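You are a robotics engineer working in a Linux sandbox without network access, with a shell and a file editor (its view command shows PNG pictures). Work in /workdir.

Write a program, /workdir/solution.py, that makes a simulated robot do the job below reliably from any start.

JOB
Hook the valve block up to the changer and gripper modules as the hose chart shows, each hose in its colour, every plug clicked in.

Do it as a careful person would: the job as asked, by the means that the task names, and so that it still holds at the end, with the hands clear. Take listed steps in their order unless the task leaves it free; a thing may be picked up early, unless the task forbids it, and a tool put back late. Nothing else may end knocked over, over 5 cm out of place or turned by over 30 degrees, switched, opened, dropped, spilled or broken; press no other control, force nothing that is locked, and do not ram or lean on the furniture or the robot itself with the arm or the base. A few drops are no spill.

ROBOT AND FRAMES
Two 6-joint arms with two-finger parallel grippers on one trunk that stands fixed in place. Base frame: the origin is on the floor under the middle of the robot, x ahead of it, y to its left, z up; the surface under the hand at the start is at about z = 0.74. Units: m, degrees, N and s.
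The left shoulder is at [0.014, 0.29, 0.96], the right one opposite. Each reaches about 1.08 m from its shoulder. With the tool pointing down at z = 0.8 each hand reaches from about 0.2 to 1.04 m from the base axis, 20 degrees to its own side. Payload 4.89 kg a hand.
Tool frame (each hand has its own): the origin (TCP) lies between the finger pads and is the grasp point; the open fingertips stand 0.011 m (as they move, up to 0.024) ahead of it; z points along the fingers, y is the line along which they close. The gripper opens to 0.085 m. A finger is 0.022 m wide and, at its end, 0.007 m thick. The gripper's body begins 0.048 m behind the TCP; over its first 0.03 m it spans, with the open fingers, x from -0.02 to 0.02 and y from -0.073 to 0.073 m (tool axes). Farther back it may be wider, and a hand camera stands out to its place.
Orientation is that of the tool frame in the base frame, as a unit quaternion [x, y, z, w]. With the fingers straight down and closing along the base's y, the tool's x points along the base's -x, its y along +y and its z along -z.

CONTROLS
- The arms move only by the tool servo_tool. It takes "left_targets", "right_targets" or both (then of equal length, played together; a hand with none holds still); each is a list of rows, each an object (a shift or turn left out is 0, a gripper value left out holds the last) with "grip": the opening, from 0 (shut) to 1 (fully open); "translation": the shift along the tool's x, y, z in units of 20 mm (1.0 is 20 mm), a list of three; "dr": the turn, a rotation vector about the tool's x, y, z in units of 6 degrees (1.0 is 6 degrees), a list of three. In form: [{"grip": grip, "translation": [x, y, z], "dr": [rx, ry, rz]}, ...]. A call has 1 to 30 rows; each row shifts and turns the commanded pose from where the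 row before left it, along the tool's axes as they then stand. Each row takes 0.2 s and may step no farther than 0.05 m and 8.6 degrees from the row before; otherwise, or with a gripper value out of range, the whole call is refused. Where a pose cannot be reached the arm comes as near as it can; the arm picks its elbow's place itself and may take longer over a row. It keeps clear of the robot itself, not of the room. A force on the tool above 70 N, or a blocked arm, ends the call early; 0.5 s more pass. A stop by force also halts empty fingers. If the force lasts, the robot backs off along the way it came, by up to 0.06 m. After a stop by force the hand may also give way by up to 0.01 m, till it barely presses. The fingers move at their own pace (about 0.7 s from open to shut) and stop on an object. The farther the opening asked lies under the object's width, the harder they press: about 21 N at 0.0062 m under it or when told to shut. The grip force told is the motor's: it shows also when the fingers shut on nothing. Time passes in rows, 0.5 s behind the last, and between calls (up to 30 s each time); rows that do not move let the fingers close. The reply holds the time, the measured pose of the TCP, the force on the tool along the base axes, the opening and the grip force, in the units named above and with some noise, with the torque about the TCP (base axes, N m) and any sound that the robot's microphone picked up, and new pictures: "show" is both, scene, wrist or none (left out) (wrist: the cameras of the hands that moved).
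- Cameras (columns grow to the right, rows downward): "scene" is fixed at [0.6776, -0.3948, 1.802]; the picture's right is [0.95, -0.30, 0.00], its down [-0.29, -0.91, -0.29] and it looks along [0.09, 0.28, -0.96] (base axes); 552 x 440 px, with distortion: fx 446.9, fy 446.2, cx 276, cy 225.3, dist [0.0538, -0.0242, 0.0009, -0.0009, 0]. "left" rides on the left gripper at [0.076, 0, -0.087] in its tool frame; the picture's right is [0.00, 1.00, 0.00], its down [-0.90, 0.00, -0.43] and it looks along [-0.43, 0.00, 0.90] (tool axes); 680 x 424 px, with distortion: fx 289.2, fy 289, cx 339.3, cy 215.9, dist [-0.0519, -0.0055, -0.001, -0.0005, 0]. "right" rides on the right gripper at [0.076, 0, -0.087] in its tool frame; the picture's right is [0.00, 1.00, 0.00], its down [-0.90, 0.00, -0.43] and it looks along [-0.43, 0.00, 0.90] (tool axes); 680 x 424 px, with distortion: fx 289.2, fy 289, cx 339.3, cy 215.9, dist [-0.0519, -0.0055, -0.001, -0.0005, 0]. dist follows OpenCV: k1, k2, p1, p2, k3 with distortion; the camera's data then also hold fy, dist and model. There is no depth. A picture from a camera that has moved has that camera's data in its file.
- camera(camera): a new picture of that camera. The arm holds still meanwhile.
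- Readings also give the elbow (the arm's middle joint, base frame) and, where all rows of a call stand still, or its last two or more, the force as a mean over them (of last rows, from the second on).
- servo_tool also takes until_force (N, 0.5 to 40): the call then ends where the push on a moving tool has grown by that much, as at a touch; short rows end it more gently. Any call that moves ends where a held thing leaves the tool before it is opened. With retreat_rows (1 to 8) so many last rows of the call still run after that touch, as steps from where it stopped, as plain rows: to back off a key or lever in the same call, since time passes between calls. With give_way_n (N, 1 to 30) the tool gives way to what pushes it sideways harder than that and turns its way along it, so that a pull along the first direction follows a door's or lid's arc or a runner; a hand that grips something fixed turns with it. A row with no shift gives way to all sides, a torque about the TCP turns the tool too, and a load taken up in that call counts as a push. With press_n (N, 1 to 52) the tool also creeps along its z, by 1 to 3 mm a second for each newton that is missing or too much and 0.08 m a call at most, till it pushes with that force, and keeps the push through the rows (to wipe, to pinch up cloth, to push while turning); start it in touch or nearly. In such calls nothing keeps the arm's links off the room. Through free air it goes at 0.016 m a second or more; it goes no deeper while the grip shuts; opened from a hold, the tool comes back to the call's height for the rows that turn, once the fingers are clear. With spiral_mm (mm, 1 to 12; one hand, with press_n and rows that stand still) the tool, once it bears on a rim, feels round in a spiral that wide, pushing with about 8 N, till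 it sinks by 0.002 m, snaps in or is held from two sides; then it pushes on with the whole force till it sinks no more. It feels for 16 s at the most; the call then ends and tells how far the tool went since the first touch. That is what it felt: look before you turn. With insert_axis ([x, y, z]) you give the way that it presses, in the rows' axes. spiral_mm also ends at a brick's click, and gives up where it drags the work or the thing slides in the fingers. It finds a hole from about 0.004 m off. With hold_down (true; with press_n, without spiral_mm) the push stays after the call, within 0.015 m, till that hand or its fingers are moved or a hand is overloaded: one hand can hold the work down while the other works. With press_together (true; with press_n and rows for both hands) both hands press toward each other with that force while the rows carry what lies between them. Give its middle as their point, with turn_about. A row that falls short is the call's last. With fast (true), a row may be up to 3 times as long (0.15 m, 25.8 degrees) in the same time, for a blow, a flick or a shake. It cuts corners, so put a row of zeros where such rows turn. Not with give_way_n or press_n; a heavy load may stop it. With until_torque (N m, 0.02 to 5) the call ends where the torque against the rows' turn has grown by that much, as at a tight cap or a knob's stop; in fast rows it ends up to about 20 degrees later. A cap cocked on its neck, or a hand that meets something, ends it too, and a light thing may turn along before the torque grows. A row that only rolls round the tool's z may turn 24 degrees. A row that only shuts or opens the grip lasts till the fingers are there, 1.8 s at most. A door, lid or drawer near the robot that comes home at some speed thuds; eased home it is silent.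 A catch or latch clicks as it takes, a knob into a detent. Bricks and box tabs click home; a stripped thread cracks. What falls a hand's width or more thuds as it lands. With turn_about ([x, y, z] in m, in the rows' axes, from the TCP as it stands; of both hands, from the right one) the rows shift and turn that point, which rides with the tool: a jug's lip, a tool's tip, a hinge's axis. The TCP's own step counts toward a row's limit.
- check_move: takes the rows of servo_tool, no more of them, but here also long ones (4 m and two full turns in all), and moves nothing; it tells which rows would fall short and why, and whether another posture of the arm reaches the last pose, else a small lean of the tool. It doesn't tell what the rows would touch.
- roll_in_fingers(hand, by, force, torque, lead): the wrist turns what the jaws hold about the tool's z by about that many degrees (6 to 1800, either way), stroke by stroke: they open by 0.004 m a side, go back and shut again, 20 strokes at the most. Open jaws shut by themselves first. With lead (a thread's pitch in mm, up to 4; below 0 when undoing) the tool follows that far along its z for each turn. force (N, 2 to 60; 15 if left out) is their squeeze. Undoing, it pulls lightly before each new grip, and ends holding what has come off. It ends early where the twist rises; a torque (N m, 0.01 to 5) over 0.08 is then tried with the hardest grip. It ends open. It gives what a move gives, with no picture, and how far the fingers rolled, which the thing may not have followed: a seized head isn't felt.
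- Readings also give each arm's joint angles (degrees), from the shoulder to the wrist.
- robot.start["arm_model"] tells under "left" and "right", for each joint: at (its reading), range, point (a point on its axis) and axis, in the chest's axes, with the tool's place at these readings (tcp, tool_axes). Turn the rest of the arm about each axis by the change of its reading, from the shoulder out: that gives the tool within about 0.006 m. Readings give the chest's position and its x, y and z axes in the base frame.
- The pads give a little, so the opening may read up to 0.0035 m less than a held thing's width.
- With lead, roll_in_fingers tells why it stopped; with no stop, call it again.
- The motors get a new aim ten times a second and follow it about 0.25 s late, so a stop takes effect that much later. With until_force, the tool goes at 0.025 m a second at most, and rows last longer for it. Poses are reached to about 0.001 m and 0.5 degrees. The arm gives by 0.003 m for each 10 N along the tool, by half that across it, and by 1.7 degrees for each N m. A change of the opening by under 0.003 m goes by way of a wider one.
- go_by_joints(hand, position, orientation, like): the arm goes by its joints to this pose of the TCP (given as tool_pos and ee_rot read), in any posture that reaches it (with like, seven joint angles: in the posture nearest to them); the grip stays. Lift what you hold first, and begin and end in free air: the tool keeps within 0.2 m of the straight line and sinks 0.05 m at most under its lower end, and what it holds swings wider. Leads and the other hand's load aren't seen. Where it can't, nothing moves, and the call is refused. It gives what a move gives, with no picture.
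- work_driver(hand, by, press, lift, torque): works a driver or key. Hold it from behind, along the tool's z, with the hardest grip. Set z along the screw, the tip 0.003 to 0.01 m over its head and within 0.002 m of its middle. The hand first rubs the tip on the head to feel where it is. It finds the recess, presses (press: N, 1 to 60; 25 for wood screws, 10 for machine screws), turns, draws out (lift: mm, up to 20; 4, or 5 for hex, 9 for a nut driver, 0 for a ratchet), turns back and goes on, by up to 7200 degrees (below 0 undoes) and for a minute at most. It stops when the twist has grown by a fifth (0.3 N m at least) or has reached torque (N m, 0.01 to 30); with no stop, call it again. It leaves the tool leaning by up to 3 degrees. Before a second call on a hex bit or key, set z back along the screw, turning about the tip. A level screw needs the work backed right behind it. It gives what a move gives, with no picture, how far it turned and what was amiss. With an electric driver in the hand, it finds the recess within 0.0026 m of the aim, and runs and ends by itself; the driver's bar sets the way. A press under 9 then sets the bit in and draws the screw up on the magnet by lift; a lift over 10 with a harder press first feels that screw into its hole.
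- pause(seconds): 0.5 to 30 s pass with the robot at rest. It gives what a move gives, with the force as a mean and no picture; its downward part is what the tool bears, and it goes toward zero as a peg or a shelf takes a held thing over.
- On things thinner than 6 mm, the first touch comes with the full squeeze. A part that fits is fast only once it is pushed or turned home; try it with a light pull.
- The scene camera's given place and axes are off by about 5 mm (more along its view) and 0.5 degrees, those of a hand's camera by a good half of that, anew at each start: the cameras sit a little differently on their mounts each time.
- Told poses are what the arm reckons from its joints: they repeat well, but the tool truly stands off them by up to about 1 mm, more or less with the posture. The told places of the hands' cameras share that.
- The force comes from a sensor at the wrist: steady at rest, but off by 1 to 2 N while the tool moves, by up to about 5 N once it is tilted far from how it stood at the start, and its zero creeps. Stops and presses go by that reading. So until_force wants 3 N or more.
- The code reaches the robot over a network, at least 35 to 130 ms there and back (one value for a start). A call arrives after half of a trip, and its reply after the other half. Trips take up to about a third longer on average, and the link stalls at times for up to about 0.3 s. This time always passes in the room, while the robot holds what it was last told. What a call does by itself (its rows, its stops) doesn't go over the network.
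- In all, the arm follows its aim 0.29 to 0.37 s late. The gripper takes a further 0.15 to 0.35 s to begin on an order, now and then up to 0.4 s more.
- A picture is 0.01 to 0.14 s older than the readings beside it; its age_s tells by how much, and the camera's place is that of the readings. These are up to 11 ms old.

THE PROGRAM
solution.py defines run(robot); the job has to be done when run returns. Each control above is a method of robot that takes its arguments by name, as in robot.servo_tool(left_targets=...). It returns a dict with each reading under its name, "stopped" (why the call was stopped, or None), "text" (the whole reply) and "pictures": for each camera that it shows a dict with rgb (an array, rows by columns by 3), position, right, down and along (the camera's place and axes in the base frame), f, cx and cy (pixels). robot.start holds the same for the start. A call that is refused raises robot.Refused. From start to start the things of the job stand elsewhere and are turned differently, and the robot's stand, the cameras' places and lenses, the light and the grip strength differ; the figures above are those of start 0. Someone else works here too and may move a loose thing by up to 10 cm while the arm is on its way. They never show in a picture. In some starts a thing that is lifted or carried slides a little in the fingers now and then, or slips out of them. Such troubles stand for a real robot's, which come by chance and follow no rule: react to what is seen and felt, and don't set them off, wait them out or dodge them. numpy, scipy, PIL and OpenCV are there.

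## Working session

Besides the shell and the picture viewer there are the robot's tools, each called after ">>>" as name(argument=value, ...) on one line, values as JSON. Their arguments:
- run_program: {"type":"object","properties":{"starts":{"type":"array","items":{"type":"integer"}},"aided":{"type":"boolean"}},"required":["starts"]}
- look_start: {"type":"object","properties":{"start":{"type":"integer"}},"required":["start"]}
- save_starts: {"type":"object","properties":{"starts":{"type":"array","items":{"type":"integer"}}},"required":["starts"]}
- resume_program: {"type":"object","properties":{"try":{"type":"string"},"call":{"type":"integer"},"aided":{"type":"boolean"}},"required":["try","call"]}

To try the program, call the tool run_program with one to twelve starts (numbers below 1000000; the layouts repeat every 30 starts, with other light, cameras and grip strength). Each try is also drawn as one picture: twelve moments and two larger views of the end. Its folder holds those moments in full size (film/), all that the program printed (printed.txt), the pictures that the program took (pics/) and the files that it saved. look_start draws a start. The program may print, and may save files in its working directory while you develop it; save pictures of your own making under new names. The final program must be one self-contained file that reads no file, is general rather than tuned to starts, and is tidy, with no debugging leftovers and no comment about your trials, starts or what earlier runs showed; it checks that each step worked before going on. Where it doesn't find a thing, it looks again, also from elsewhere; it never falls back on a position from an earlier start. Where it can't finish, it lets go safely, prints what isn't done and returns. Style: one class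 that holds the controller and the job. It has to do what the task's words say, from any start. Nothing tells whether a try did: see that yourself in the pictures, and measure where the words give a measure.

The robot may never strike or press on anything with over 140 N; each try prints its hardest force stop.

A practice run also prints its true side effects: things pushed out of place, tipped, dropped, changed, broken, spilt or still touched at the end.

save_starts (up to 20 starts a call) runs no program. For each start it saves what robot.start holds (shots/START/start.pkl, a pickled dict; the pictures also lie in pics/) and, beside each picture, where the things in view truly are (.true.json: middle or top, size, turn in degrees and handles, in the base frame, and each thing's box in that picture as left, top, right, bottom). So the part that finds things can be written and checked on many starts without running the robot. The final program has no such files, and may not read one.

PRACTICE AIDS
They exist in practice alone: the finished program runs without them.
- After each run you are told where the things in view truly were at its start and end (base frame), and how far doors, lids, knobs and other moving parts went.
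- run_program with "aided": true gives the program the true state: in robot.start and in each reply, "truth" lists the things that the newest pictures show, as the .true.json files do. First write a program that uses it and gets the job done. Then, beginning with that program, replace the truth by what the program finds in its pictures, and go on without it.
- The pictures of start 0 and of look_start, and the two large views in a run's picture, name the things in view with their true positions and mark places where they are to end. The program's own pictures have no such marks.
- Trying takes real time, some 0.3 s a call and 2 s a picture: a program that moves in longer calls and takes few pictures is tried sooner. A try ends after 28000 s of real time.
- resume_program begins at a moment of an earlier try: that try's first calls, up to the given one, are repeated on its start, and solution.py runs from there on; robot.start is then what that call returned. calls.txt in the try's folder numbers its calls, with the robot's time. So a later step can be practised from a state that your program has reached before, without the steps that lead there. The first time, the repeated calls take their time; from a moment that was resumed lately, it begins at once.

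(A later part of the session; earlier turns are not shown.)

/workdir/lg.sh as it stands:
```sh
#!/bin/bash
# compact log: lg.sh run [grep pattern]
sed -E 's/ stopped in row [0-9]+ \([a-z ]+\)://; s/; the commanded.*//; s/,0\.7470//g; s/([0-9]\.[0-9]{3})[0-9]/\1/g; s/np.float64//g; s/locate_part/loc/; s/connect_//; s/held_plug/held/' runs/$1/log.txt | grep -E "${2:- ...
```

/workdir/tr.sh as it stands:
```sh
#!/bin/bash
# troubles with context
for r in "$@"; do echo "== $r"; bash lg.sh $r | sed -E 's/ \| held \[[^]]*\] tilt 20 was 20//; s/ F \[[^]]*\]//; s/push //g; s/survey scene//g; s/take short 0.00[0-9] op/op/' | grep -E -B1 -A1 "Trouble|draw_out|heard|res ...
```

>>> run_program(starts=[48,49,50,51,52,53,54,55,56,57,58,59])

```text
start 48: the program ran to its end; ended at 1249 s after 428 calls; force stops 0; side effects: none; picture: runs/019_start48/film.png
truly, at the start (base frame, m): blue hose middle [0.67, 0.024, 0.745]; blue plug middle [0.789, 0.081, 0.747], turned -78.0 degrees; blue plug middle [0.801, 0.036, 0.747], turned -71.0 degrees; red hose middle [0.734, 0.229, 0.743]; red plug middle [0.863, 0.254, 0.747], turned -89.0 degrees; red plug middle [0.864, 0.21, 0.747], turned -89.0 degrees; yellow hose middle [0.827, 0.472, 0.743]; yellow plug middle [0.957, 0.49, 0.747], turned -92.0 degrees; yellow plug middle [0.956, 0.446, 0.747], turned -92.0 degrees; blue hose middle [0.701, -0.356, 0.743]; blue plug middle [0.821, -0.304, 0.747], turned -76.0 degrees; blue plug middle [0.832, -0.347, 0.747], turned -76.0 degrees; red hose middle [0.676, 0.109, 0.743]; red plug middle [0.791, 0.173, 0.747], turned -71.0 degrees; red plug middle [0.805, 0.131, 0.747], turned -71.0 degrees; yellow hose middle [0.721, 0.379, 0.743]
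truly, at the end (base frame, m): blue hose middle [0.774, 0.205, 0.76]; blue plug middle [0.894, 0.305, 0.78], turned -90.0 degrees; blue plug middle [0.894, 0.1, 0.78], turned -90.0 degrees; red hose middle [0.775, 0.274, 0.759]; red plug middle [0.894, 0.375, 0.78], turned -90.0 degrees; red plug middle [0.894, 0.17, 0.78], turned -90.0 degrees; yellow hose middle [0.771, -0.06, 0.769]; yellow plug middle [0.894, -0.14, 0.78], turned -90.0 degrees; yellow plug middle [0.894, 0.03, 0.78], turned 89.0 degrees; blue hose middle [0.804, -0.135, 0.768]; blue plug middle [0.892, -0.005, 0.78], turned -89.0 degrees; blue plug middle [0.894, -0.28, 0.78], turned 90.0 degrees; red hose middle [0.772, -0.123, 0.756]; red plug middle [0.894, -0.04, 0.78], turned -90.0 degrees; red plug middle [0.894, -0.21, 0.78], turned -90.0 degrees; yellow hose middle [0.768, 0.199, 0.759]
18 seated; draws 1 | the hose's other end is not in sight. something is in the fingers' way. the fingers missed it.

start 49: the program ran to its end; ended at 1244 s after 412 calls; force stops 0; side effects: none; picture: runs/019_start49/film.png
truly, at the start (base frame, m): blue hose middle [0.67, 0.145, 0.743]; blue plug middle [0.8, 0.123, 0.747], turned -109.0 degrees; blue plug middle [0.786, 0.081, 0.747], turned -109.0 degrees; red hose middle [0.651, 0.261, 0.744]; red plug middle [0.765, 0.339, 0.747], turned -63.0 degrees; red plug middle [0.781, 0.264, 0.747], turned -77.0 degrees; yellow hose middle [0.785, 0.43, 0.743]; yellow plug middle [0.89, 0.509, 0.747], turned -63.0 degrees; yellow plug middle [0.91, 0.469, 0.747], turned -63.0 degrees; blue hose middle [0.827, -0.277, 0.743]; blue plug middle [0.957, -0.3, 0.747], turned -110.0 degrees; blue plug middle [0.942, -0.341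, 0.747], turned -110.0 degrees; red hose middle [0.693, 0.223, 0.745]; red plug middle [0.817, 0.219, 0.747], turned -107.0 degrees; red plug middle [0.823, 0.179, 0.747], turned -99.0 degrees; yellow hose middle [0.728, 0.299, 0.745]
truly, at the end (base frame, m): blue hose middle [0.774, 0.26, 0.761]; blue plug middle [0.894, 0.354, 0.78], turned -90.0 degrees; blue plug middle [0.894, 0.15, 0.78], turned -90.0 degrees; red hose middle [0.775, 0.324, 0.758]; red plug middle [0.894, 0.424, 0.78], turned -90.0 degrees; red plug middle [0.894, 0.22, 0.78], turned -90.0 degrees; yellow hose middle [0.771, -0.003, 0.757]; yellow plug middle [0.894, 0.08, 0.78], turned -89.0 degrees; yellow plug middle [0.894, -0.09, 0.78], turned -90.0 degrees; blue hose middle [0.784, -0.093, 0.763]; blue plug middle [0.894, 0.045, 0.78], turned -90.0 degrees; blue plug middle [0.894, -0.23, 0.78], turned -90.0 degrees; red hose middle [0.779, -0.008, 0.762]; red plug middle [0.894, 0.115, 0.78], turned -90.0 degrees; red plug middle [0.894, -0.125, 0.78], turned -89.0 degrees; yellow hose middle [0.775, 0.267, 0.773]
18 seated; draws 1 | something is in the fingers' way. something is in the fingers' way.

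start 50: the program ran to its end; ended at 1097 s after 371 calls; force stops 0; side effects: none; picture: runs/019_start50/film.png
truly, at the start (base frame, m): blue hose middle [0.689, -0.005, 0.743]; blue plug middle [0.818, 0.019, 0.747], turned -89.0 degrees; blue plug middle [0.819, -0.025, 0.747], turned -89.0 degrees; red hose middle [0.661, 0.126, 0.743]; red plug middle [0.769, 0.204, 0.747], turned -63.0 degrees; red plug middle [0.783, 0.168, 0.747], turned -64.0 degrees; yellow hose middle [0.667, 0.39, 0.743]; yellow plug middle [0.797, 0.374, 0.747], turned -107.0 degrees; yellow plug middle [0.785, 0.332, 0.747], turned -107.0 degrees; blue hose middle [0.634, -0.232, 0.743]; blue plug middle [0.765, -0.214, 0.747], turned -96.0 degrees; blue plug middle [0.762, -0.261, 0.747], turned -95.0 degrees; red hose middle [0.709, 0.07, 0.743]; red plug middle [0.832, 0.108, 0.747], turned -83.0 degrees; red plug middle [0.841, 0.074, 0.747], turned -86.0 degrees; yellow hose middle [0.725, 0.297, 0.743]
truly, at the end (base frame, m): blue hose middle [0.774, 0.154, 0.761]; blue plug middle [0.894, 0.254, 0.78], turned -90.0 degrees; blue plug middle [0.894, 0.05, 0.78], turned -90.0 degrees; red hose middle [0.775, 0.223, 0.758]; red plug middle [0.894, 0.324, 0.78], turned -90.0 degrees; red plug middle [0.894, 0.12, 0.78], turned -89.0 degrees; yellow hose middle [0.784, -0.212, 0.764]; yellow plug middle [0.894, -0.295, 0.78], turned -91.0 degrees; yellow plug middle [0.894, -0.125, 0.78], turned -90.0 degrees; blue hose middle [0.784, -0.194, 0.764]; blue plug middle [0.894, -0.055, 0.78], turned -89.0 degrees; blue plug middle [0.894, -0.33, 0.78], turned -90.0 degrees; red hose middle [0.772, -0.172, 0.756]; red plug middle [0.894, -0.09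, 0.78], turned -90.0 degrees; red plug middle [0.894, -0.26, 0.78], turned -90.0 degrees; yellow hose middle [0.768, 0.149, 0.757]
18 seated; draws 0 | something is in the fingers' way.

start 51: the program ran to its end; ended at 1094 s after 365 calls; force stops 0; side effects: none; picture: runs/019_start51/film.png
truly, at the start (base frame, m): blue hose middle [0.66, 0.108, 0.743]; blue plug middle [0.791, 0.125, 0.747], turned -92.0 degrees; blue plug middle [0.789, 0.081, 0.747], turned -92.0 degrees; red hose middle [0.661, 0.263, 0.743]; red plug middle [0.786, 0.304, 0.747], turned -81.0 degrees; red plug middle [0.793, 0.261, 0.747], turned -81.0 degrees; yellow hose middle [0.669, 0.404, 0.743]; yellow plug middle [0.772, 0.486, 0.747], turned -61.0 degrees; yellow plug middle [0.793, 0.447, 0.747], turned -61.0 degrees; blue hose middle [0.708, -0.257, 0.744]; blue plug middle [0.838, -0.244, 0.747], turned -87.0 degrees; blue plug middle [0.837, -0.28, 0.747], turned -94.0 degrees; red hose middle [0.693, 0.191, 0.743]; red plug middle [0.823, 0.211, 0.747], turned -91.0 degrees; red plug middle [0.822, 0.167, 0.747], turned -91.0 degrees; yellow hose middle [0.731, 0.455, 0.747]
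truly, at the end (base frame, m): blue hose middle [0.768, 0.325, 0.761]; blue plug middle [0.894, 0.389, 0.78], turned -90.0 degrees; blue plug middle [0.894, 0.255, 0.78], turned -90.0 degrees; red hose middle [0.775, 0.322, 0.759]; red plug middle [0.894, 0.424, 0.78], turned -90.0 degrees; red plug middle [0.894, 0.22, 0.78], turned -90.0 degrees; yellow hose middle [0.768, 0.253, 0.759]; yellow plug middle [0.893, 0.319, 0.779], turned -90.0 degrees; yellow plug middle [0.894, 0.185, 0.779], turned -90.0 degrees; blue hose middle [0.784, -0.093, 0.763]; blue plug middle [0.893, 0.045, 0.779], turned -89.0 degrees; blue plug middle [0.894, -0.23, 0.78], turned -90.0 degrees; red hose middle [0.779, -0.002, 0.762]; red plug middle [0.894, 0.115, 0.78], turned -90.0 degrees; red plug middle [0.894, -0.125, 0.78], turned -90.0 degrees; yellow hose middle [0.772, -0.001, 0.759]
18 seated; draws 0 |

start 52: the program ran to its end; ended at 1075 s after 356 calls; force stops 0; side effects: none; picture: runs/019_start52/film.png
truly, at the start (base frame, m): blue hose middle [0.732, -0.041, 0.743]; blue plug middle [0.861, -0.017, 0.747], turned -89.0 degrees; blue plug middle [0.862, -0.061, 0.747], turned -89.0 degrees; red hose middle [0.682, 0.114, 0.743]; red plug middle [0.815, 0.147, 0.747], turned -82.0 degrees; red plug middle [0.805, 0.104, 0.747], turned -84.0 degrees; yellow hose middle [0.724, 0.328, 0.743]; yellow plug middle [0.849, 0.371, 0.747], turned -81.0 degrees; yellow plug middle [0.856, 0.327, 0.747], turned -81.0 degrees; blue hose middle [0.724, -0.384, 0.743]; blue plug middle [0.851, -0.418, 0.747], turned -114.0 degrees; blue plug middle [0.832, -0.458, 0.747], turned -115.0 degrees; red hose middle [0.661, 0.036, 0.743]; red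 plug middle [0.782, 0.039, 0.747], turned -103.0 degrees; red plug middle [0.794, -0.001, 0.747], turned -102.0 degrees; yellow hose middle [0.707, 0.23, 0.743]
truly, at the end (base frame, m): blue hose middle [0.768, 0.175, 0.76]; blue plug middle [0.894, 0.239, 0.78], turned -90.0 degrees; blue plug middle [0.894, 0.105, 0.78], turned -90.0 degrees; red hose middle [0.775, 0.173, 0.757]; red plug middle [0.894, 0.274, 0.78], turned -90.0 degrees; red plug middle [0.894, 0.07, 0.779], turned -90.0 degrees; yellow hose middle [0.769, 0.105, 0.758]; yellow plug middle [0.894, 0.169, 0.78], turned -90.0 degrees; yellow plug middle [0.894, 0.035, 0.78], turned -90.0 degrees; blue hose middle [0.79, 0.102, 0.764]; blue plug middle [0.894, 0.0, 0.78], turned -90.0 degrees; blue plug middle [0.894, 0.204, 0.78], turned -90.0 degrees; red hose middle [0.779, -0.155, 0.76]; red plug middle [0.894, -0.035, 0.78], turned -90.0 degrees; red plug middle [0.894, -0.275, 0.78], turned -90.0 degrees; yellow hose middle [0.786, -0.155, 0.76]
18 seated; draws 0 |

start 53: the program ran to its end; ended at 1119 s after 369 calls; force stops 0; side effects: none; picture: runs/019_start53/film.png
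truly, at the start (base frame, m): blue hose middle [0.733, 0.077, 0.743]; blue plug middle [0.866, 0.078, 0.747], turned -99.0 degrees; blue plug middle [0.856, 0.036, 0.747], turned -99.0 degrees; red hose middle [0.7, 0.227, 0.743]; red plug middle [0.828, 0.256, 0.747], turned -87.0 degrees; red plug middle [0.83, 0.212, 0.747], turned -87.0 degrees; yellow hose middle [0.791, 0.495, 0.743]; yellow plug middle [0.923, 0.49, 0.747], turned -102.0 degrees; yellow plug middle [0.914, 0.447, 0.747], turned -102.0 degrees; blue hose middle [0.778, -0.263, 0.744]; blue plug middle [0.888, -0.317, 0.747], turned -128.0 degrees; blue plug middle [0.875, -0.363, 0.747], turned -129.0 degrees; red hose middle [0.658, 0.145, 0.743]; red plug middle [0.788, 0.171, 0.747], turned -86.0 degrees; red plug middle [0.787, 0.127, 0.747], turned -90.0 degrees; yellow hose middle [0.723, 0.324, 0.743]
truly, at the end (base frame, m): blue hose middle [0.774, 0.203, 0.76]; blue plug middle [0.894, 0.305, 0.78], turned -91.0 degrees; blue plug middle [0.894, 0.1, 0.78], turned -90.0 degrees; red hose middle [0.778, -0.054, 0.762]; red plug middle [0.893, 0.065, 0.78], turned -90.0 degrees; red plug middle [0.894, -0.175, 0.78], turned -91.0 degrees; yellow hose middle [0.768, 0.198, 0.76]; yellow plug middle [0.893, 0.269, 0.779], turned -90.0 degrees; yellow plug middle [0.894, 0.135, 0.78], turned -90.0 degrees; blue hose middle [0.788, -0.139, 0.755]; blue plug middle [0.894, -0.005, 0.78], turned -90.0 degrees; blue plug middle [0.894, -0.28, 0.78], turned -90.0 degrees; red hose middle [0.771, -0.126, 0.759]; red plug middle [0.894, -0.04, 0.78], turned -90.0 degrees; red plug middle [0.894, -0.21, 0.78], turned -90.0 degrees; yellow hose middle [0.771, -0.055, 0.758]
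18 seated; draws 0 | the plug can't be got at.

start 54: the program ran to its end; ended at 1055 s after 361 calls; force stops 0; side effects: none; picture: runs/019_start54/film.png
truly, at the start (base frame, m): blue hose middle [0.674, -0.002, 0.743]; blue plug middle [0.788, 0.027, 0.747], turned -96.0 degrees; blue plug middle [0.816, -0.02, 0.747], turned -93.0 degrees; red hose middle [0.723, 0.196, 0.743]; red plug middle [0.856, 0.201, 0.747], turned -103.0 degrees; red plug middle [0.847, 0.158, 0.747], turned -103.0 degrees; yellow hose middle [0.776, 0.342, 0.743]; yellow plug middle [0.874, 0.431, 0.747], turned -57.0 degrees; yellow plug middle [0.898, 0.394, 0.747], turned -57.0 degrees; blue hose middle [0.725, -0.312, 0.743]; blue plug middle [0.857, -0.332, 0.747], turned -115.0 degrees; blue plug middle [0.838, -0.372, 0.747], turned -115.0 degrees; red hose middle [0.703, 0.073, 0.743]; red plug middle [0.829, 0.118, 0.747], turned -79.0 degrees; red plug middle [0.832, 0.074, 0.747], turned -83.0 degrees; yellow hose middle [0.63, 0.27, 0.743]
truly, at the end (base frame, m): blue hose middle [0.773, 0.155, 0.763]; blue plug middle [0.894, 0.254, 0.78], turned -90.0 degrees; blue plug middle [0.894, 0.05, 0.78], turned -90.0 degrees; red hose middle [0.775, 0.218, 0.758]; red plug middle [0.894, 0.324, 0.78], turned -90.0 degrees; red plug middle [0.894, 0.12, 0.78], turned -90.0 degrees; yellow hose middle [0.768, 0.152, 0.759]; yellow plug middle [0.893, 0.219, 0.779], turned -89.0 degrees; yellow plug middle [0.894, 0.085, 0.78], turned -90.0 degrees; blue hose middle [0.785, -0.2, 0.761]; blue plug middle [0.893, -0.055, 0.779], turned -94.0 degrees; blue plug middle [0.894, -0.33, 0.78], turned -90.0 degrees; red hose middle [0.771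, -0.179, 0.761]; red plug middle [0.893, -0.09, 0.779], turned -92.0 degrees; red plug middle [0.894, -0.26, 0.78], turned -90.0 degrees; yellow hose middle [0.784, -0.106, 0.762]
18 seated; draws 0 |

start 55: the program ran to its end; ended at 1136 s after 380 calls; force stops 0; side effects: none; picture: runs/019_start55/film.png
truly, at the start (base frame, m): blue hose middle [0.71, -0.022, 0.743]; blue plug middle [0.838, 0.011, 0.747], turned -85.0 degrees; blue plug middle [0.841, -0.033, 0.747], turned -85.0 degrees; red hose middle [0.694, 0.231, 0.743]; red plug middle [0.822, 0.199, 0.747], turned -114.0 degrees; red plug middle [0.804, 0.159, 0.747], turned -114.0 degrees; yellow hose middle [0.798, 0.394, 0.743]; yellow plug middle [0.92, 0.444, 0.747], turned -77.0 degrees; yellow plug middle [0.929, 0.401, 0.747], turned -77.0 degrees; blue hose middle [0.659, -0.418, 0.743]; blue plug middle [0.778, -0.36, 0.747], turned -73.0 degrees; blue plug middle [0.79, -0.402, 0.747], turned -73.0 degrees; red hose middle [0.707, 0.089, 0.743]; red plug middle [0.835, 0.117, 0.747], turned -87.0 degrees; red plug middle [0.838, 0.073, 0.747], turned -87.0 degrees; yellow hose middle [0.663, 0.34, 0.743]
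truly, at the end (base frame, m): blue hose middle [0.768, 0.227, 0.76]; blue plug middle [0.894, 0.29, 0.78], turned -90.0 degrees; blue plug middle [0.894, 0.155, 0.78], turned -90.0 degrees; red hose middle [0.775, 0.223, 0.759]; red plug middle [0.893, 0.325, 0.78], turned -90.0 degrees; red plug middle [0.894, 0.12, 0.78], turned -90.0 degrees; yellow hose middle [0.785, -0.107, 0.768]; yellow plug middle [0.894, -0.02, 0.78], turned -90.0 degrees; yellow plug middle [0.894, -0.19, 0.779], turned 89.0 degrees; blue hose middle [0.791, 0.154, 0.763]; blue plug middle [0.892, 0.05, 0.78], turned -90.0 degrees; blue plug middle [0.893, 0.255, 0.78], turned -89.0 degrees; red hose middle [0.772, -0.175, 0.757]; red plug middle [0.894, -0.09, 0.78], turned -90.0 degrees; red plug middle [0.894, -0.26, 0.78], turned -90.0 degrees; yellow hose middle [0.769, 0.154, 0.756]
18 seated; draws 0 | something is in the fingers' way. something is in the fingers' way.

start 56: the program ran to its end; ended at 1075 s after 361 calls; force stops 0; side effects: none; picture: runs/019_start56/film.png
truly, at the start (base frame, m): blue hose middle [0.695, 0.019, 0.743]; blue plug middle [0.827, 0.028, 0.747], turned -95.0 degrees; blue plug middle [0.822, -0.016, 0.747], turned -96.0 degrees; red hose middle [0.698, 0.195, 0.743]; red plug middle [0.829, 0.204, 0.747], turned -96.0 degrees; red plug middle [0.825, 0.16, 0.747], turned -96.0 degrees; yellow hose middle [0.848, 0.346, 0.743]; yellow plug middle [0.946, 0.427, 0.747], turned -52.0 degrees; yellow plug middle [0.973, 0.392, 0.747], turned -52.0 degrees; blue hose middle [0.794, -0.416, 0.743]; blue plug middle [0.921, -0.384, 0.747], turned -86.0 degrees; blue plug middle [0.925, -0.428, 0.747], turned -86.0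 degrees; red hose middle [0.729, 0.083, 0.743]; red plug middle [0.856, 0.118, 0.747], turned -84.0 degrees; red plug middle [0.861, 0.074, 0.747], turned -84.0 degrees; yellow hose middle [0.638, 0.308, 0.743]
truly, at the end (base frame, m): blue hose middle [0.774, 0.155, 0.761]; blue plug middle [0.894, 0.254, 0.78], turned -90.0 degrees; blue plug middle [0.894, 0.05, 0.78], turned -90.0 degrees; red hose middle [0.775, 0.221, 0.759]; red plug middle [0.894, 0.324, 0.78], turned -90.0 degrees; red plug middle [0.894, 0.12, 0.78], turned -90.0 degrees; yellow hose middle [0.788, -0.114, 0.768]; yellow plug middle [0.894, -0.02, 0.78], turned -90.0 degrees; yellow plug middle [0.894, -0.19, 0.78], turned 87.0 degrees; blue hose middle [0.784, -0.191, 0.763]; blue plug middle [0.894, -0.055, 0.78], turned -90.0 degrees; blue plug middle [0.894, -0.33, 0.779], turned -90.0 degrees; red hose middle [0.772, -0.18, 0.758]; red plug middle [0.894, -0.09, 0.78], turned -90.0 degrees; red plug middle [0.894, -0.26, 0.78], turned -90.0 degrees; yellow hose middle [0.769, 0.153, 0.756]
18 seated; draws 0 |

start 57: the program ran to its end; ended at 1252 s after 420 calls; force stops 0; side effects: none; picture: runs/019_start57/film.png
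truly, at the start (base frame, m): blue hose middle [0.699, -0.018, 0.743]; blue plug middle [0.824, 0.024, 0.747], turned -81.0 degrees; blue plug middle [0.831, -0.02, 0.747], turned -81.0 degrees; red hose middle [0.665, 0.167, 0.743]; red plug middle [0.795, 0.186, 0.747], turned -92.0 degrees; red plug middle [0.794, 0.143, 0.747], turned -91.0 degrees; yellow hose middle [0.613, 0.32, 0.743]; yellow plug middle [0.736, 0.367, 0.747], turned -79.0 degrees; yellow plug middle [0.745, 0.324, 0.747], turned -79.0 degrees; blue hose middle [0.725, -0.333, 0.743]; blue plug middle [0.856, -0.344, 0.747], turned -105.0 degrees; blue plug middle [0.844, -0.386, 0.747], turned -105.0 degrees; red hose middle [0.733, 0.172, 0.749]; red plug middle [0.856, 0.169, 0.747], turned 94.0 degrees; red plug middle [0.853, 0.12, 0.748], turned 73.0 degrees; yellow hose middle [0.642, 0.231, 0.743]
truly, at the end (base frame, m): blue hose middle [0.774, 0.154, 0.761]; blue plug middle [0.894, 0.254, 0.78], turned -90.0 degrees; blue plug middle [0.894, 0.05, 0.78], turned -90.0 degrees; red hose middle [0.775, 0.223, 0.758]; red plug middle [0.894, 0.324, 0.78], turned -90.0 degrees; red plug middle [0.894, 0.12, 0.78], turned -90.0 degrees; yellow hose middle [0.786, -0.106, 0.763]; yellow plug middle [0.894, -0.19, 0.78], turned -90.0 degrees; yellow plug middle [0.894, -0.02, 0.78], turned -90.0 degrees; blue hose middle [0.784, -0.191, 0.763]; blue plug middle [0.894, -0.055, 0.78], turned -90.0 degrees; blue plug middle [0.894, -0.33, 0.78], turned -90.0 degrees; red hose middle [0.772, -0.177, 0.761]; red plug middle [0.894, -0.26, 0.78], turned 89.0 degrees; red plug middle [0.893, -0.09, 0.78], turned 90.0 degrees; yellow hose middle [0.769, 0.149, 0.758]
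18 seated; draws 1 | something is in the fingers' way. a move ended early: stopped in row 7 (rig something is in the fingers' way.

start 58: the program ran to its end; ended at 1070 s after 362 calls; force stops 0; side effects: none; picture: runs/019_start58/film.png
truly, at the start (base frame, m): blue hose middle [0.684, -0.015, 0.743]; blue plug middle [0.812, 0.017, 0.747], turned -86.0 degrees; blue plug middle [0.815, -0.027, 0.747], turned -86.0 degrees; red hose middle [0.657, 0.194, 0.743]; red plug middle [0.791, 0.202, 0.747], turned -90.0 degrees; red plug middle [0.78, 0.179, 0.747], turned -86.0 degrees; yellow hose middle [0.607, 0.264, 0.742]; yellow plug middle [0.73, 0.31, 0.747], turned -79.0 degrees; yellow plug middle [0.738, 0.267, 0.747], turned -79.0 degrees; blue hose middle [0.741, -0.401, 0.743]; blue plug middle [0.862, -0.348, 0.747], turned -76.0 degrees; blue plug middle [0.872, -0.39, 0.747], turned -76.0 degrees; red hose middle [0.721, 0.12, 0.743]; red plug middle [0.852, 0.132, 0.747], turned -94.0 degrees; red plug middle [0.847, 0.088, 0.747], turned -96.0 degrees; yellow hose middle [0.717, 0.289, 0.745]
truly, at the end (base frame, m): blue hose middle [0.768, 0.225, 0.759]; blue plug middle [0.893, 0.289, 0.78], turned -90.0 degrees; blue plug middle [0.893, 0.155, 0.779], turned -90.0 degrees; red hose middle [0.775, 0.227, 0.76]; red plug middle [0.893, 0.324, 0.781], turned -89.0 degrees; red plug middle [0.893, 0.121, 0.78], turned -93.0 degrees; yellow hose middle [0.768, 0.15, 0.761]; yellow plug middle [0.893, 0.219, 0.779], turned -90.0 degrees; yellow plug middle [0.893, 0.085, 0.779], turned -89.0 degrees; blue hose middle [0.794, 0.155, 0.764]; blue plug middle [0.894, 0.254, 0.78], turned 91.0 degrees; blue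 plug middle [0.894, 0.05, 0.78], turned -90.0 degrees; red hose middle [0.771, -0.177, 0.76]; red plug middle [0.894, -0.09, 0.779], turned -90.0 degrees; red plug middle [0.894, -0.26, 0.78], turned -90.0 degrees; yellow hose middle [0.789, -0.112, 0.757]
18 seated; draws 0 |

start 59: the program ran to its end; ended at 1086 s after 362 calls; force stops 0; side effects: none; picture: runs/019_start59/film.png
truly, at the start (base frame, m): blue hose middle [0.703, 0.053, 0.743]; blue plug middle [0.833, 0.071, 0.747], turned -92.0 degrees; blue plug middle [0.832, 0.027, 0.747], turned -92.0 degrees; red hose middle [0.716, 0.182, 0.743]; red plug middle [0.826, 0.252, 0.747], turned -75.0 degrees; red plug middle [0.844, 0.211, 0.747], turned -68.0 degrees; yellow hose middle [0.808, 0.437, 0.743]; yellow plug middle [0.933, 0.477, 0.747], turned -82.0 degrees; yellow plug middle [0.939, 0.433, 0.747], turned -82.0 degrees; blue hose middle [0.727, -0.28, 0.744]; blue plug middle [0.857, -0.301, 0.747], turned -108.0 degrees; blue plug middle [0.843, -0.343, 0.747], turned -109.0 degrees; red hose middle [0.686, 0.155, 0.745]; red plug middle [0.822, 0.149, 0.747], turned -99.0 degrees; red plug middle [0.802, 0.11, 0.747], turned -97.0 degrees; yellow hose middle [0.675, 0.278, 0.743]
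truly, at the end (base frame, m): blue hose middle [0.773, 0.203, 0.759]; blue plug middle [0.894, 0.304, 0.78], turned -90.0 degrees; blue plug middle [0.892, 0.1, 0.78], turned -90.0 degrees; red hose middle [0.775, 0.273, 0.757]; red plug middle [0.894, 0.374, 0.78], turned -90.0 degrees; red plug middle [0.894, 0.17, 0.78], turned -90.0 degrees; yellow hose middle [0.768, 0.206, 0.76]; yellow plug middle [0.893, 0.27, 0.779], turned -90.0 degrees; yellow plug middle [0.894, 0.135, 0.779], turned -90.0 degrees; blue hose middle [0.784, -0.143, 0.762]; blue plug middle [0.894, -0.005, 0.78], turned -90.0 degrees; blue plug middle [0.894, -0.28, 0.779], turned -90.0 degrees; red hose middle [0.771, -0.124, 0.762]; red plug middle [0.894, -0.04, 0.78], turned -90.0 degrees; red plug middle [0.894, -0.21, 0.78], turned -90.0 degrees; yellow hose middle [0.771, -0.057, 0.758]
18 seated; draws 0 |
```

```bash
cd /workdir; ls; wc -l job.py; bash tr.sh 019_start48 019_start49 019_start50 019_start53 019_start55 019_start57
```

```text
base.py
dbg_base.py
dbg_data.py
dbg_run.py
dev.py
ed.py
ends.py
geo.py
inj.py
job.py
lg.sh
mk.py
parts
pick.py
pics
rp.py
runs
sheet.py
shots
solution.py
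start0
sv.py
sv_022.pkl
sv_043.pkl
sv_045.pkl
sv_062.pkl
sv_083.pkl
sv_099.pkl
sv_120.pkl
sv_136.pkl
sv_157.pkl
sv_173.pkl
sv_194.pkl
sv_210.pkl
sv_232.pkl
sv_248.pkl
sv_269.pkl
sv_286.pkl
sv_309.pkl
sv_325.pkl
sv_346.pkl
t_bundle.py
t_cal.py
t_chart.py
t_dims.py
t_edge.py
t_held.py
t_loc.py
t_loc2.py
t_loc3.py
t_loc4.py
t_plan.py
t_reach.py
t_rev.py
t_rev2.py
t_rev3.py
t_ring.py
t_sock.py
t_survey.py
tmp
tr.sh
wp.py
x_hang.py
1303 job.py
== 019_start48
[246] first right B(0.823,-0.304 y14 s0.80) 7 -1 | loc B(0.823,-0.304,0.746 y14 p-0 s0.85) | op 0.014 | 0.006  | 0.009 snap | (1,1,cinf) | (4,11,cinf) | (1,1,cinf)
Trouble: the hose's other end is not in sight. | check_seats missing 56EFJ | (1,1,cinf) | (3,1,cinf) | (2,1,cinf)
[285] draw_out H[B(0.918,0.005,0.744 y0 s0.00) cinf] | loc B(0.614,-0.018,0.759 y-155 p-13 s0.92) | op 0.003 | (2,2,c16.7)
[308] second right B(0.584,-0.181 y-142 s0.68) J from 7 | loc B(0.584,-0.181,0.746 y-145 p1 s0.76) | op 0.014 | 0.006  | 0.009 snap | (4,22,c23.2)
[324] first left R(0.816,0.001 y-2 s0.83) 5 -1 | loc R(0.816,0.001,0.747 y1 p-5 s0.86)
Trouble: something is in the fingers' way. | (4,22,c23.3)
[335] first right R(0.787,0.014 y30 s0.72) F 1 | loc R(0.788,0.014,0.747 y29 p3 s0.68)
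Trouble: the fingers missed it. | (4,22,c24.6)
[347] first right R(0.777,0.056 y49 s0.86) F 1 | loc R(0.777,0.057,0.746 y48 p0 s0.88) | op 0.014 | 0.007  | 0.010 snap | (2,2,c26.2)
misses: 1
== 019_start49
[290] first left Y(0.835,0.327 y54 s0.64) 3 1 | loc Y(0.835,0.328,0.746 y56 p6 s0.70)
Trouble: something is in the fingers' way. | (3,12,c20.6)
[301] first left Y(0.835,0.327 y54 s0.63) D -1 | loc Y(0.835,0.328,0.747 y57 p6 s0.70)
Trouble: something is in the fingers' way. | (4,22,c20.8)
[312] draw_out H[Y(0.818,0.335 y69 s0.66),Y(0.835,0.328 y63 s0.63) c21] | loc Y(0.753,0.214,0.746 y55 p2 s0.94) | op 0.002 | (4,22,c20.3)
[334] first left Y(0.675,0.004 y-74 s0.68) 3 1 | loc Y(0.674,0.002,0.749 y-78 p12 s0.69) | op 0.014 | 0.006  | 0.009 snap | (3,2,c24.6)
misses: 0
== 019_start50
[96] first left Y(0.842,0.255 y-8 s0.84) 3 1 | loc Y(0.843,0.256,0.746 y-5 p7 s0.76)
Trouble: something is in the fingers' way. | (13,2122222,c20.7)
[107] first left Y(0.841,0.256 y-5 s0.84) 3 1 | loc Y(0.842,0.256,0.745 y-5 p6 s0.78) | op 0.014 | 0.007  | 0.008 snap | (11,122,c24.3)
misses: 0
== 019_start53
[174] first right Y(0.885,-0.213 y-34 s0.71) 9 -1 | loc Y(0.886,-0.214,0.746 y-37 p5 s0.76)
Trouble: the plug can't be got at. | (10,22222,c17.1)
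[179] first right R(0.786,0.129 y5 s0.87) G 1 | loc R(0.785,0.127,0.745 y2 p-0 s0.91) | op 0.014 | 0.007  | 0.009 snap | (7,22,c19.8)
misses: 0
== 019_start55
[243] first right R(0.854,-0.161 y60 s0.90) F 1 | loc R(0.855,-0.161,0.743 y57 p2 s0.90)
Trouble: something is in the fingers' way. | (6,222,c15.6)
[254] first right R(0.879,-0.178 y37 s0.88) 5 -1 | loc R(0.880,-0.178,0.745 y35 p2 s0.91) | op 0.013 | held [0.000,-0.0,0.000] tilt 28 was 28 | 0.010 snap | (5,2,c26.1)
--
[311] second right Y(0.599,0.217 y116 s0.76) E from 6 | loc Y(0.597,0.207,0.734 y114 p1 s0.74)
Trouble: something is in the fingers' way. | (3,2,c25.2)
[323] second right Y(0.666,0.218 y96 s0.78) E from 6 | loc Y(0.668,0.218,0.745 y96 p7 s0.86) | op 0.013 | 0.008 snap | (2,2,c16.8)
misses: 0
== 019_start57
[207] first right R(0.782,-0.011 y103 s0.89) F 1 | loc R(0.781,-0.012,0.748 y102 p3 s0.85)
Trouble: something is in the fingers' way. | (8,2222,c23.6)
[218] first right R(0.804,-0.030 y73 s0.79) 5 -1 | loc R(0.804,-0.030,0.748 y72 p3 s0.76) | op 0.013
Trouble: a move ended early: the held thing left the tool | (9,12222,c6.6)
[231] first right Y(0.758,-0.288 y-7 s0.75) H 1 | loc Y(0.758,-0.288,0.748 y-9 p6 s0.76) | op 0.014 | 0.006  | 0.009 snap | (4,2,c25.9)
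--
[305] first right R(0.777,-0.012 y100 s0.73) 5 -1 | loc R(0.776,-0.013,0.747 y105 p10 s0.70)
Trouble: something is in the fingers' way. | (4,22,c19.7)
[316] first left Y(0.744,0.327 y13 s0.83) 6 1 | loc Y(0.745,0.328,0.747 y14 p4 s0.80) | op 0.014 | 0.006  | 0.008 snap | (3,2,c24.4)
[337] second right Y(0.698,0.251 y77 s0.85) E from 6 | loc Y(0.698,0.250,0.752 y77 p4 s0.84) | op 0.014 | 0.001  | 0.006  | 0.010 snap | (4,12,c0.1)
[356] draw_out H[R(0.777,-0.011 y101 s0.71),R(0.783,-0.113 y-136 s0.49) c0] | loc R(0.814,-0.197,0.742 y90 p-0 s0.86) | op 0.003 | (3,12,c9.3)
[378] first right R(0.721,-0.089 y137 s0.88) F 1 | loc R(0.721,-0.091,0.751 y132 p-7 s0.88) | op 0.014 | 0.006  | 0.009 snap | (2,12,c9.8)
misses: 1
```

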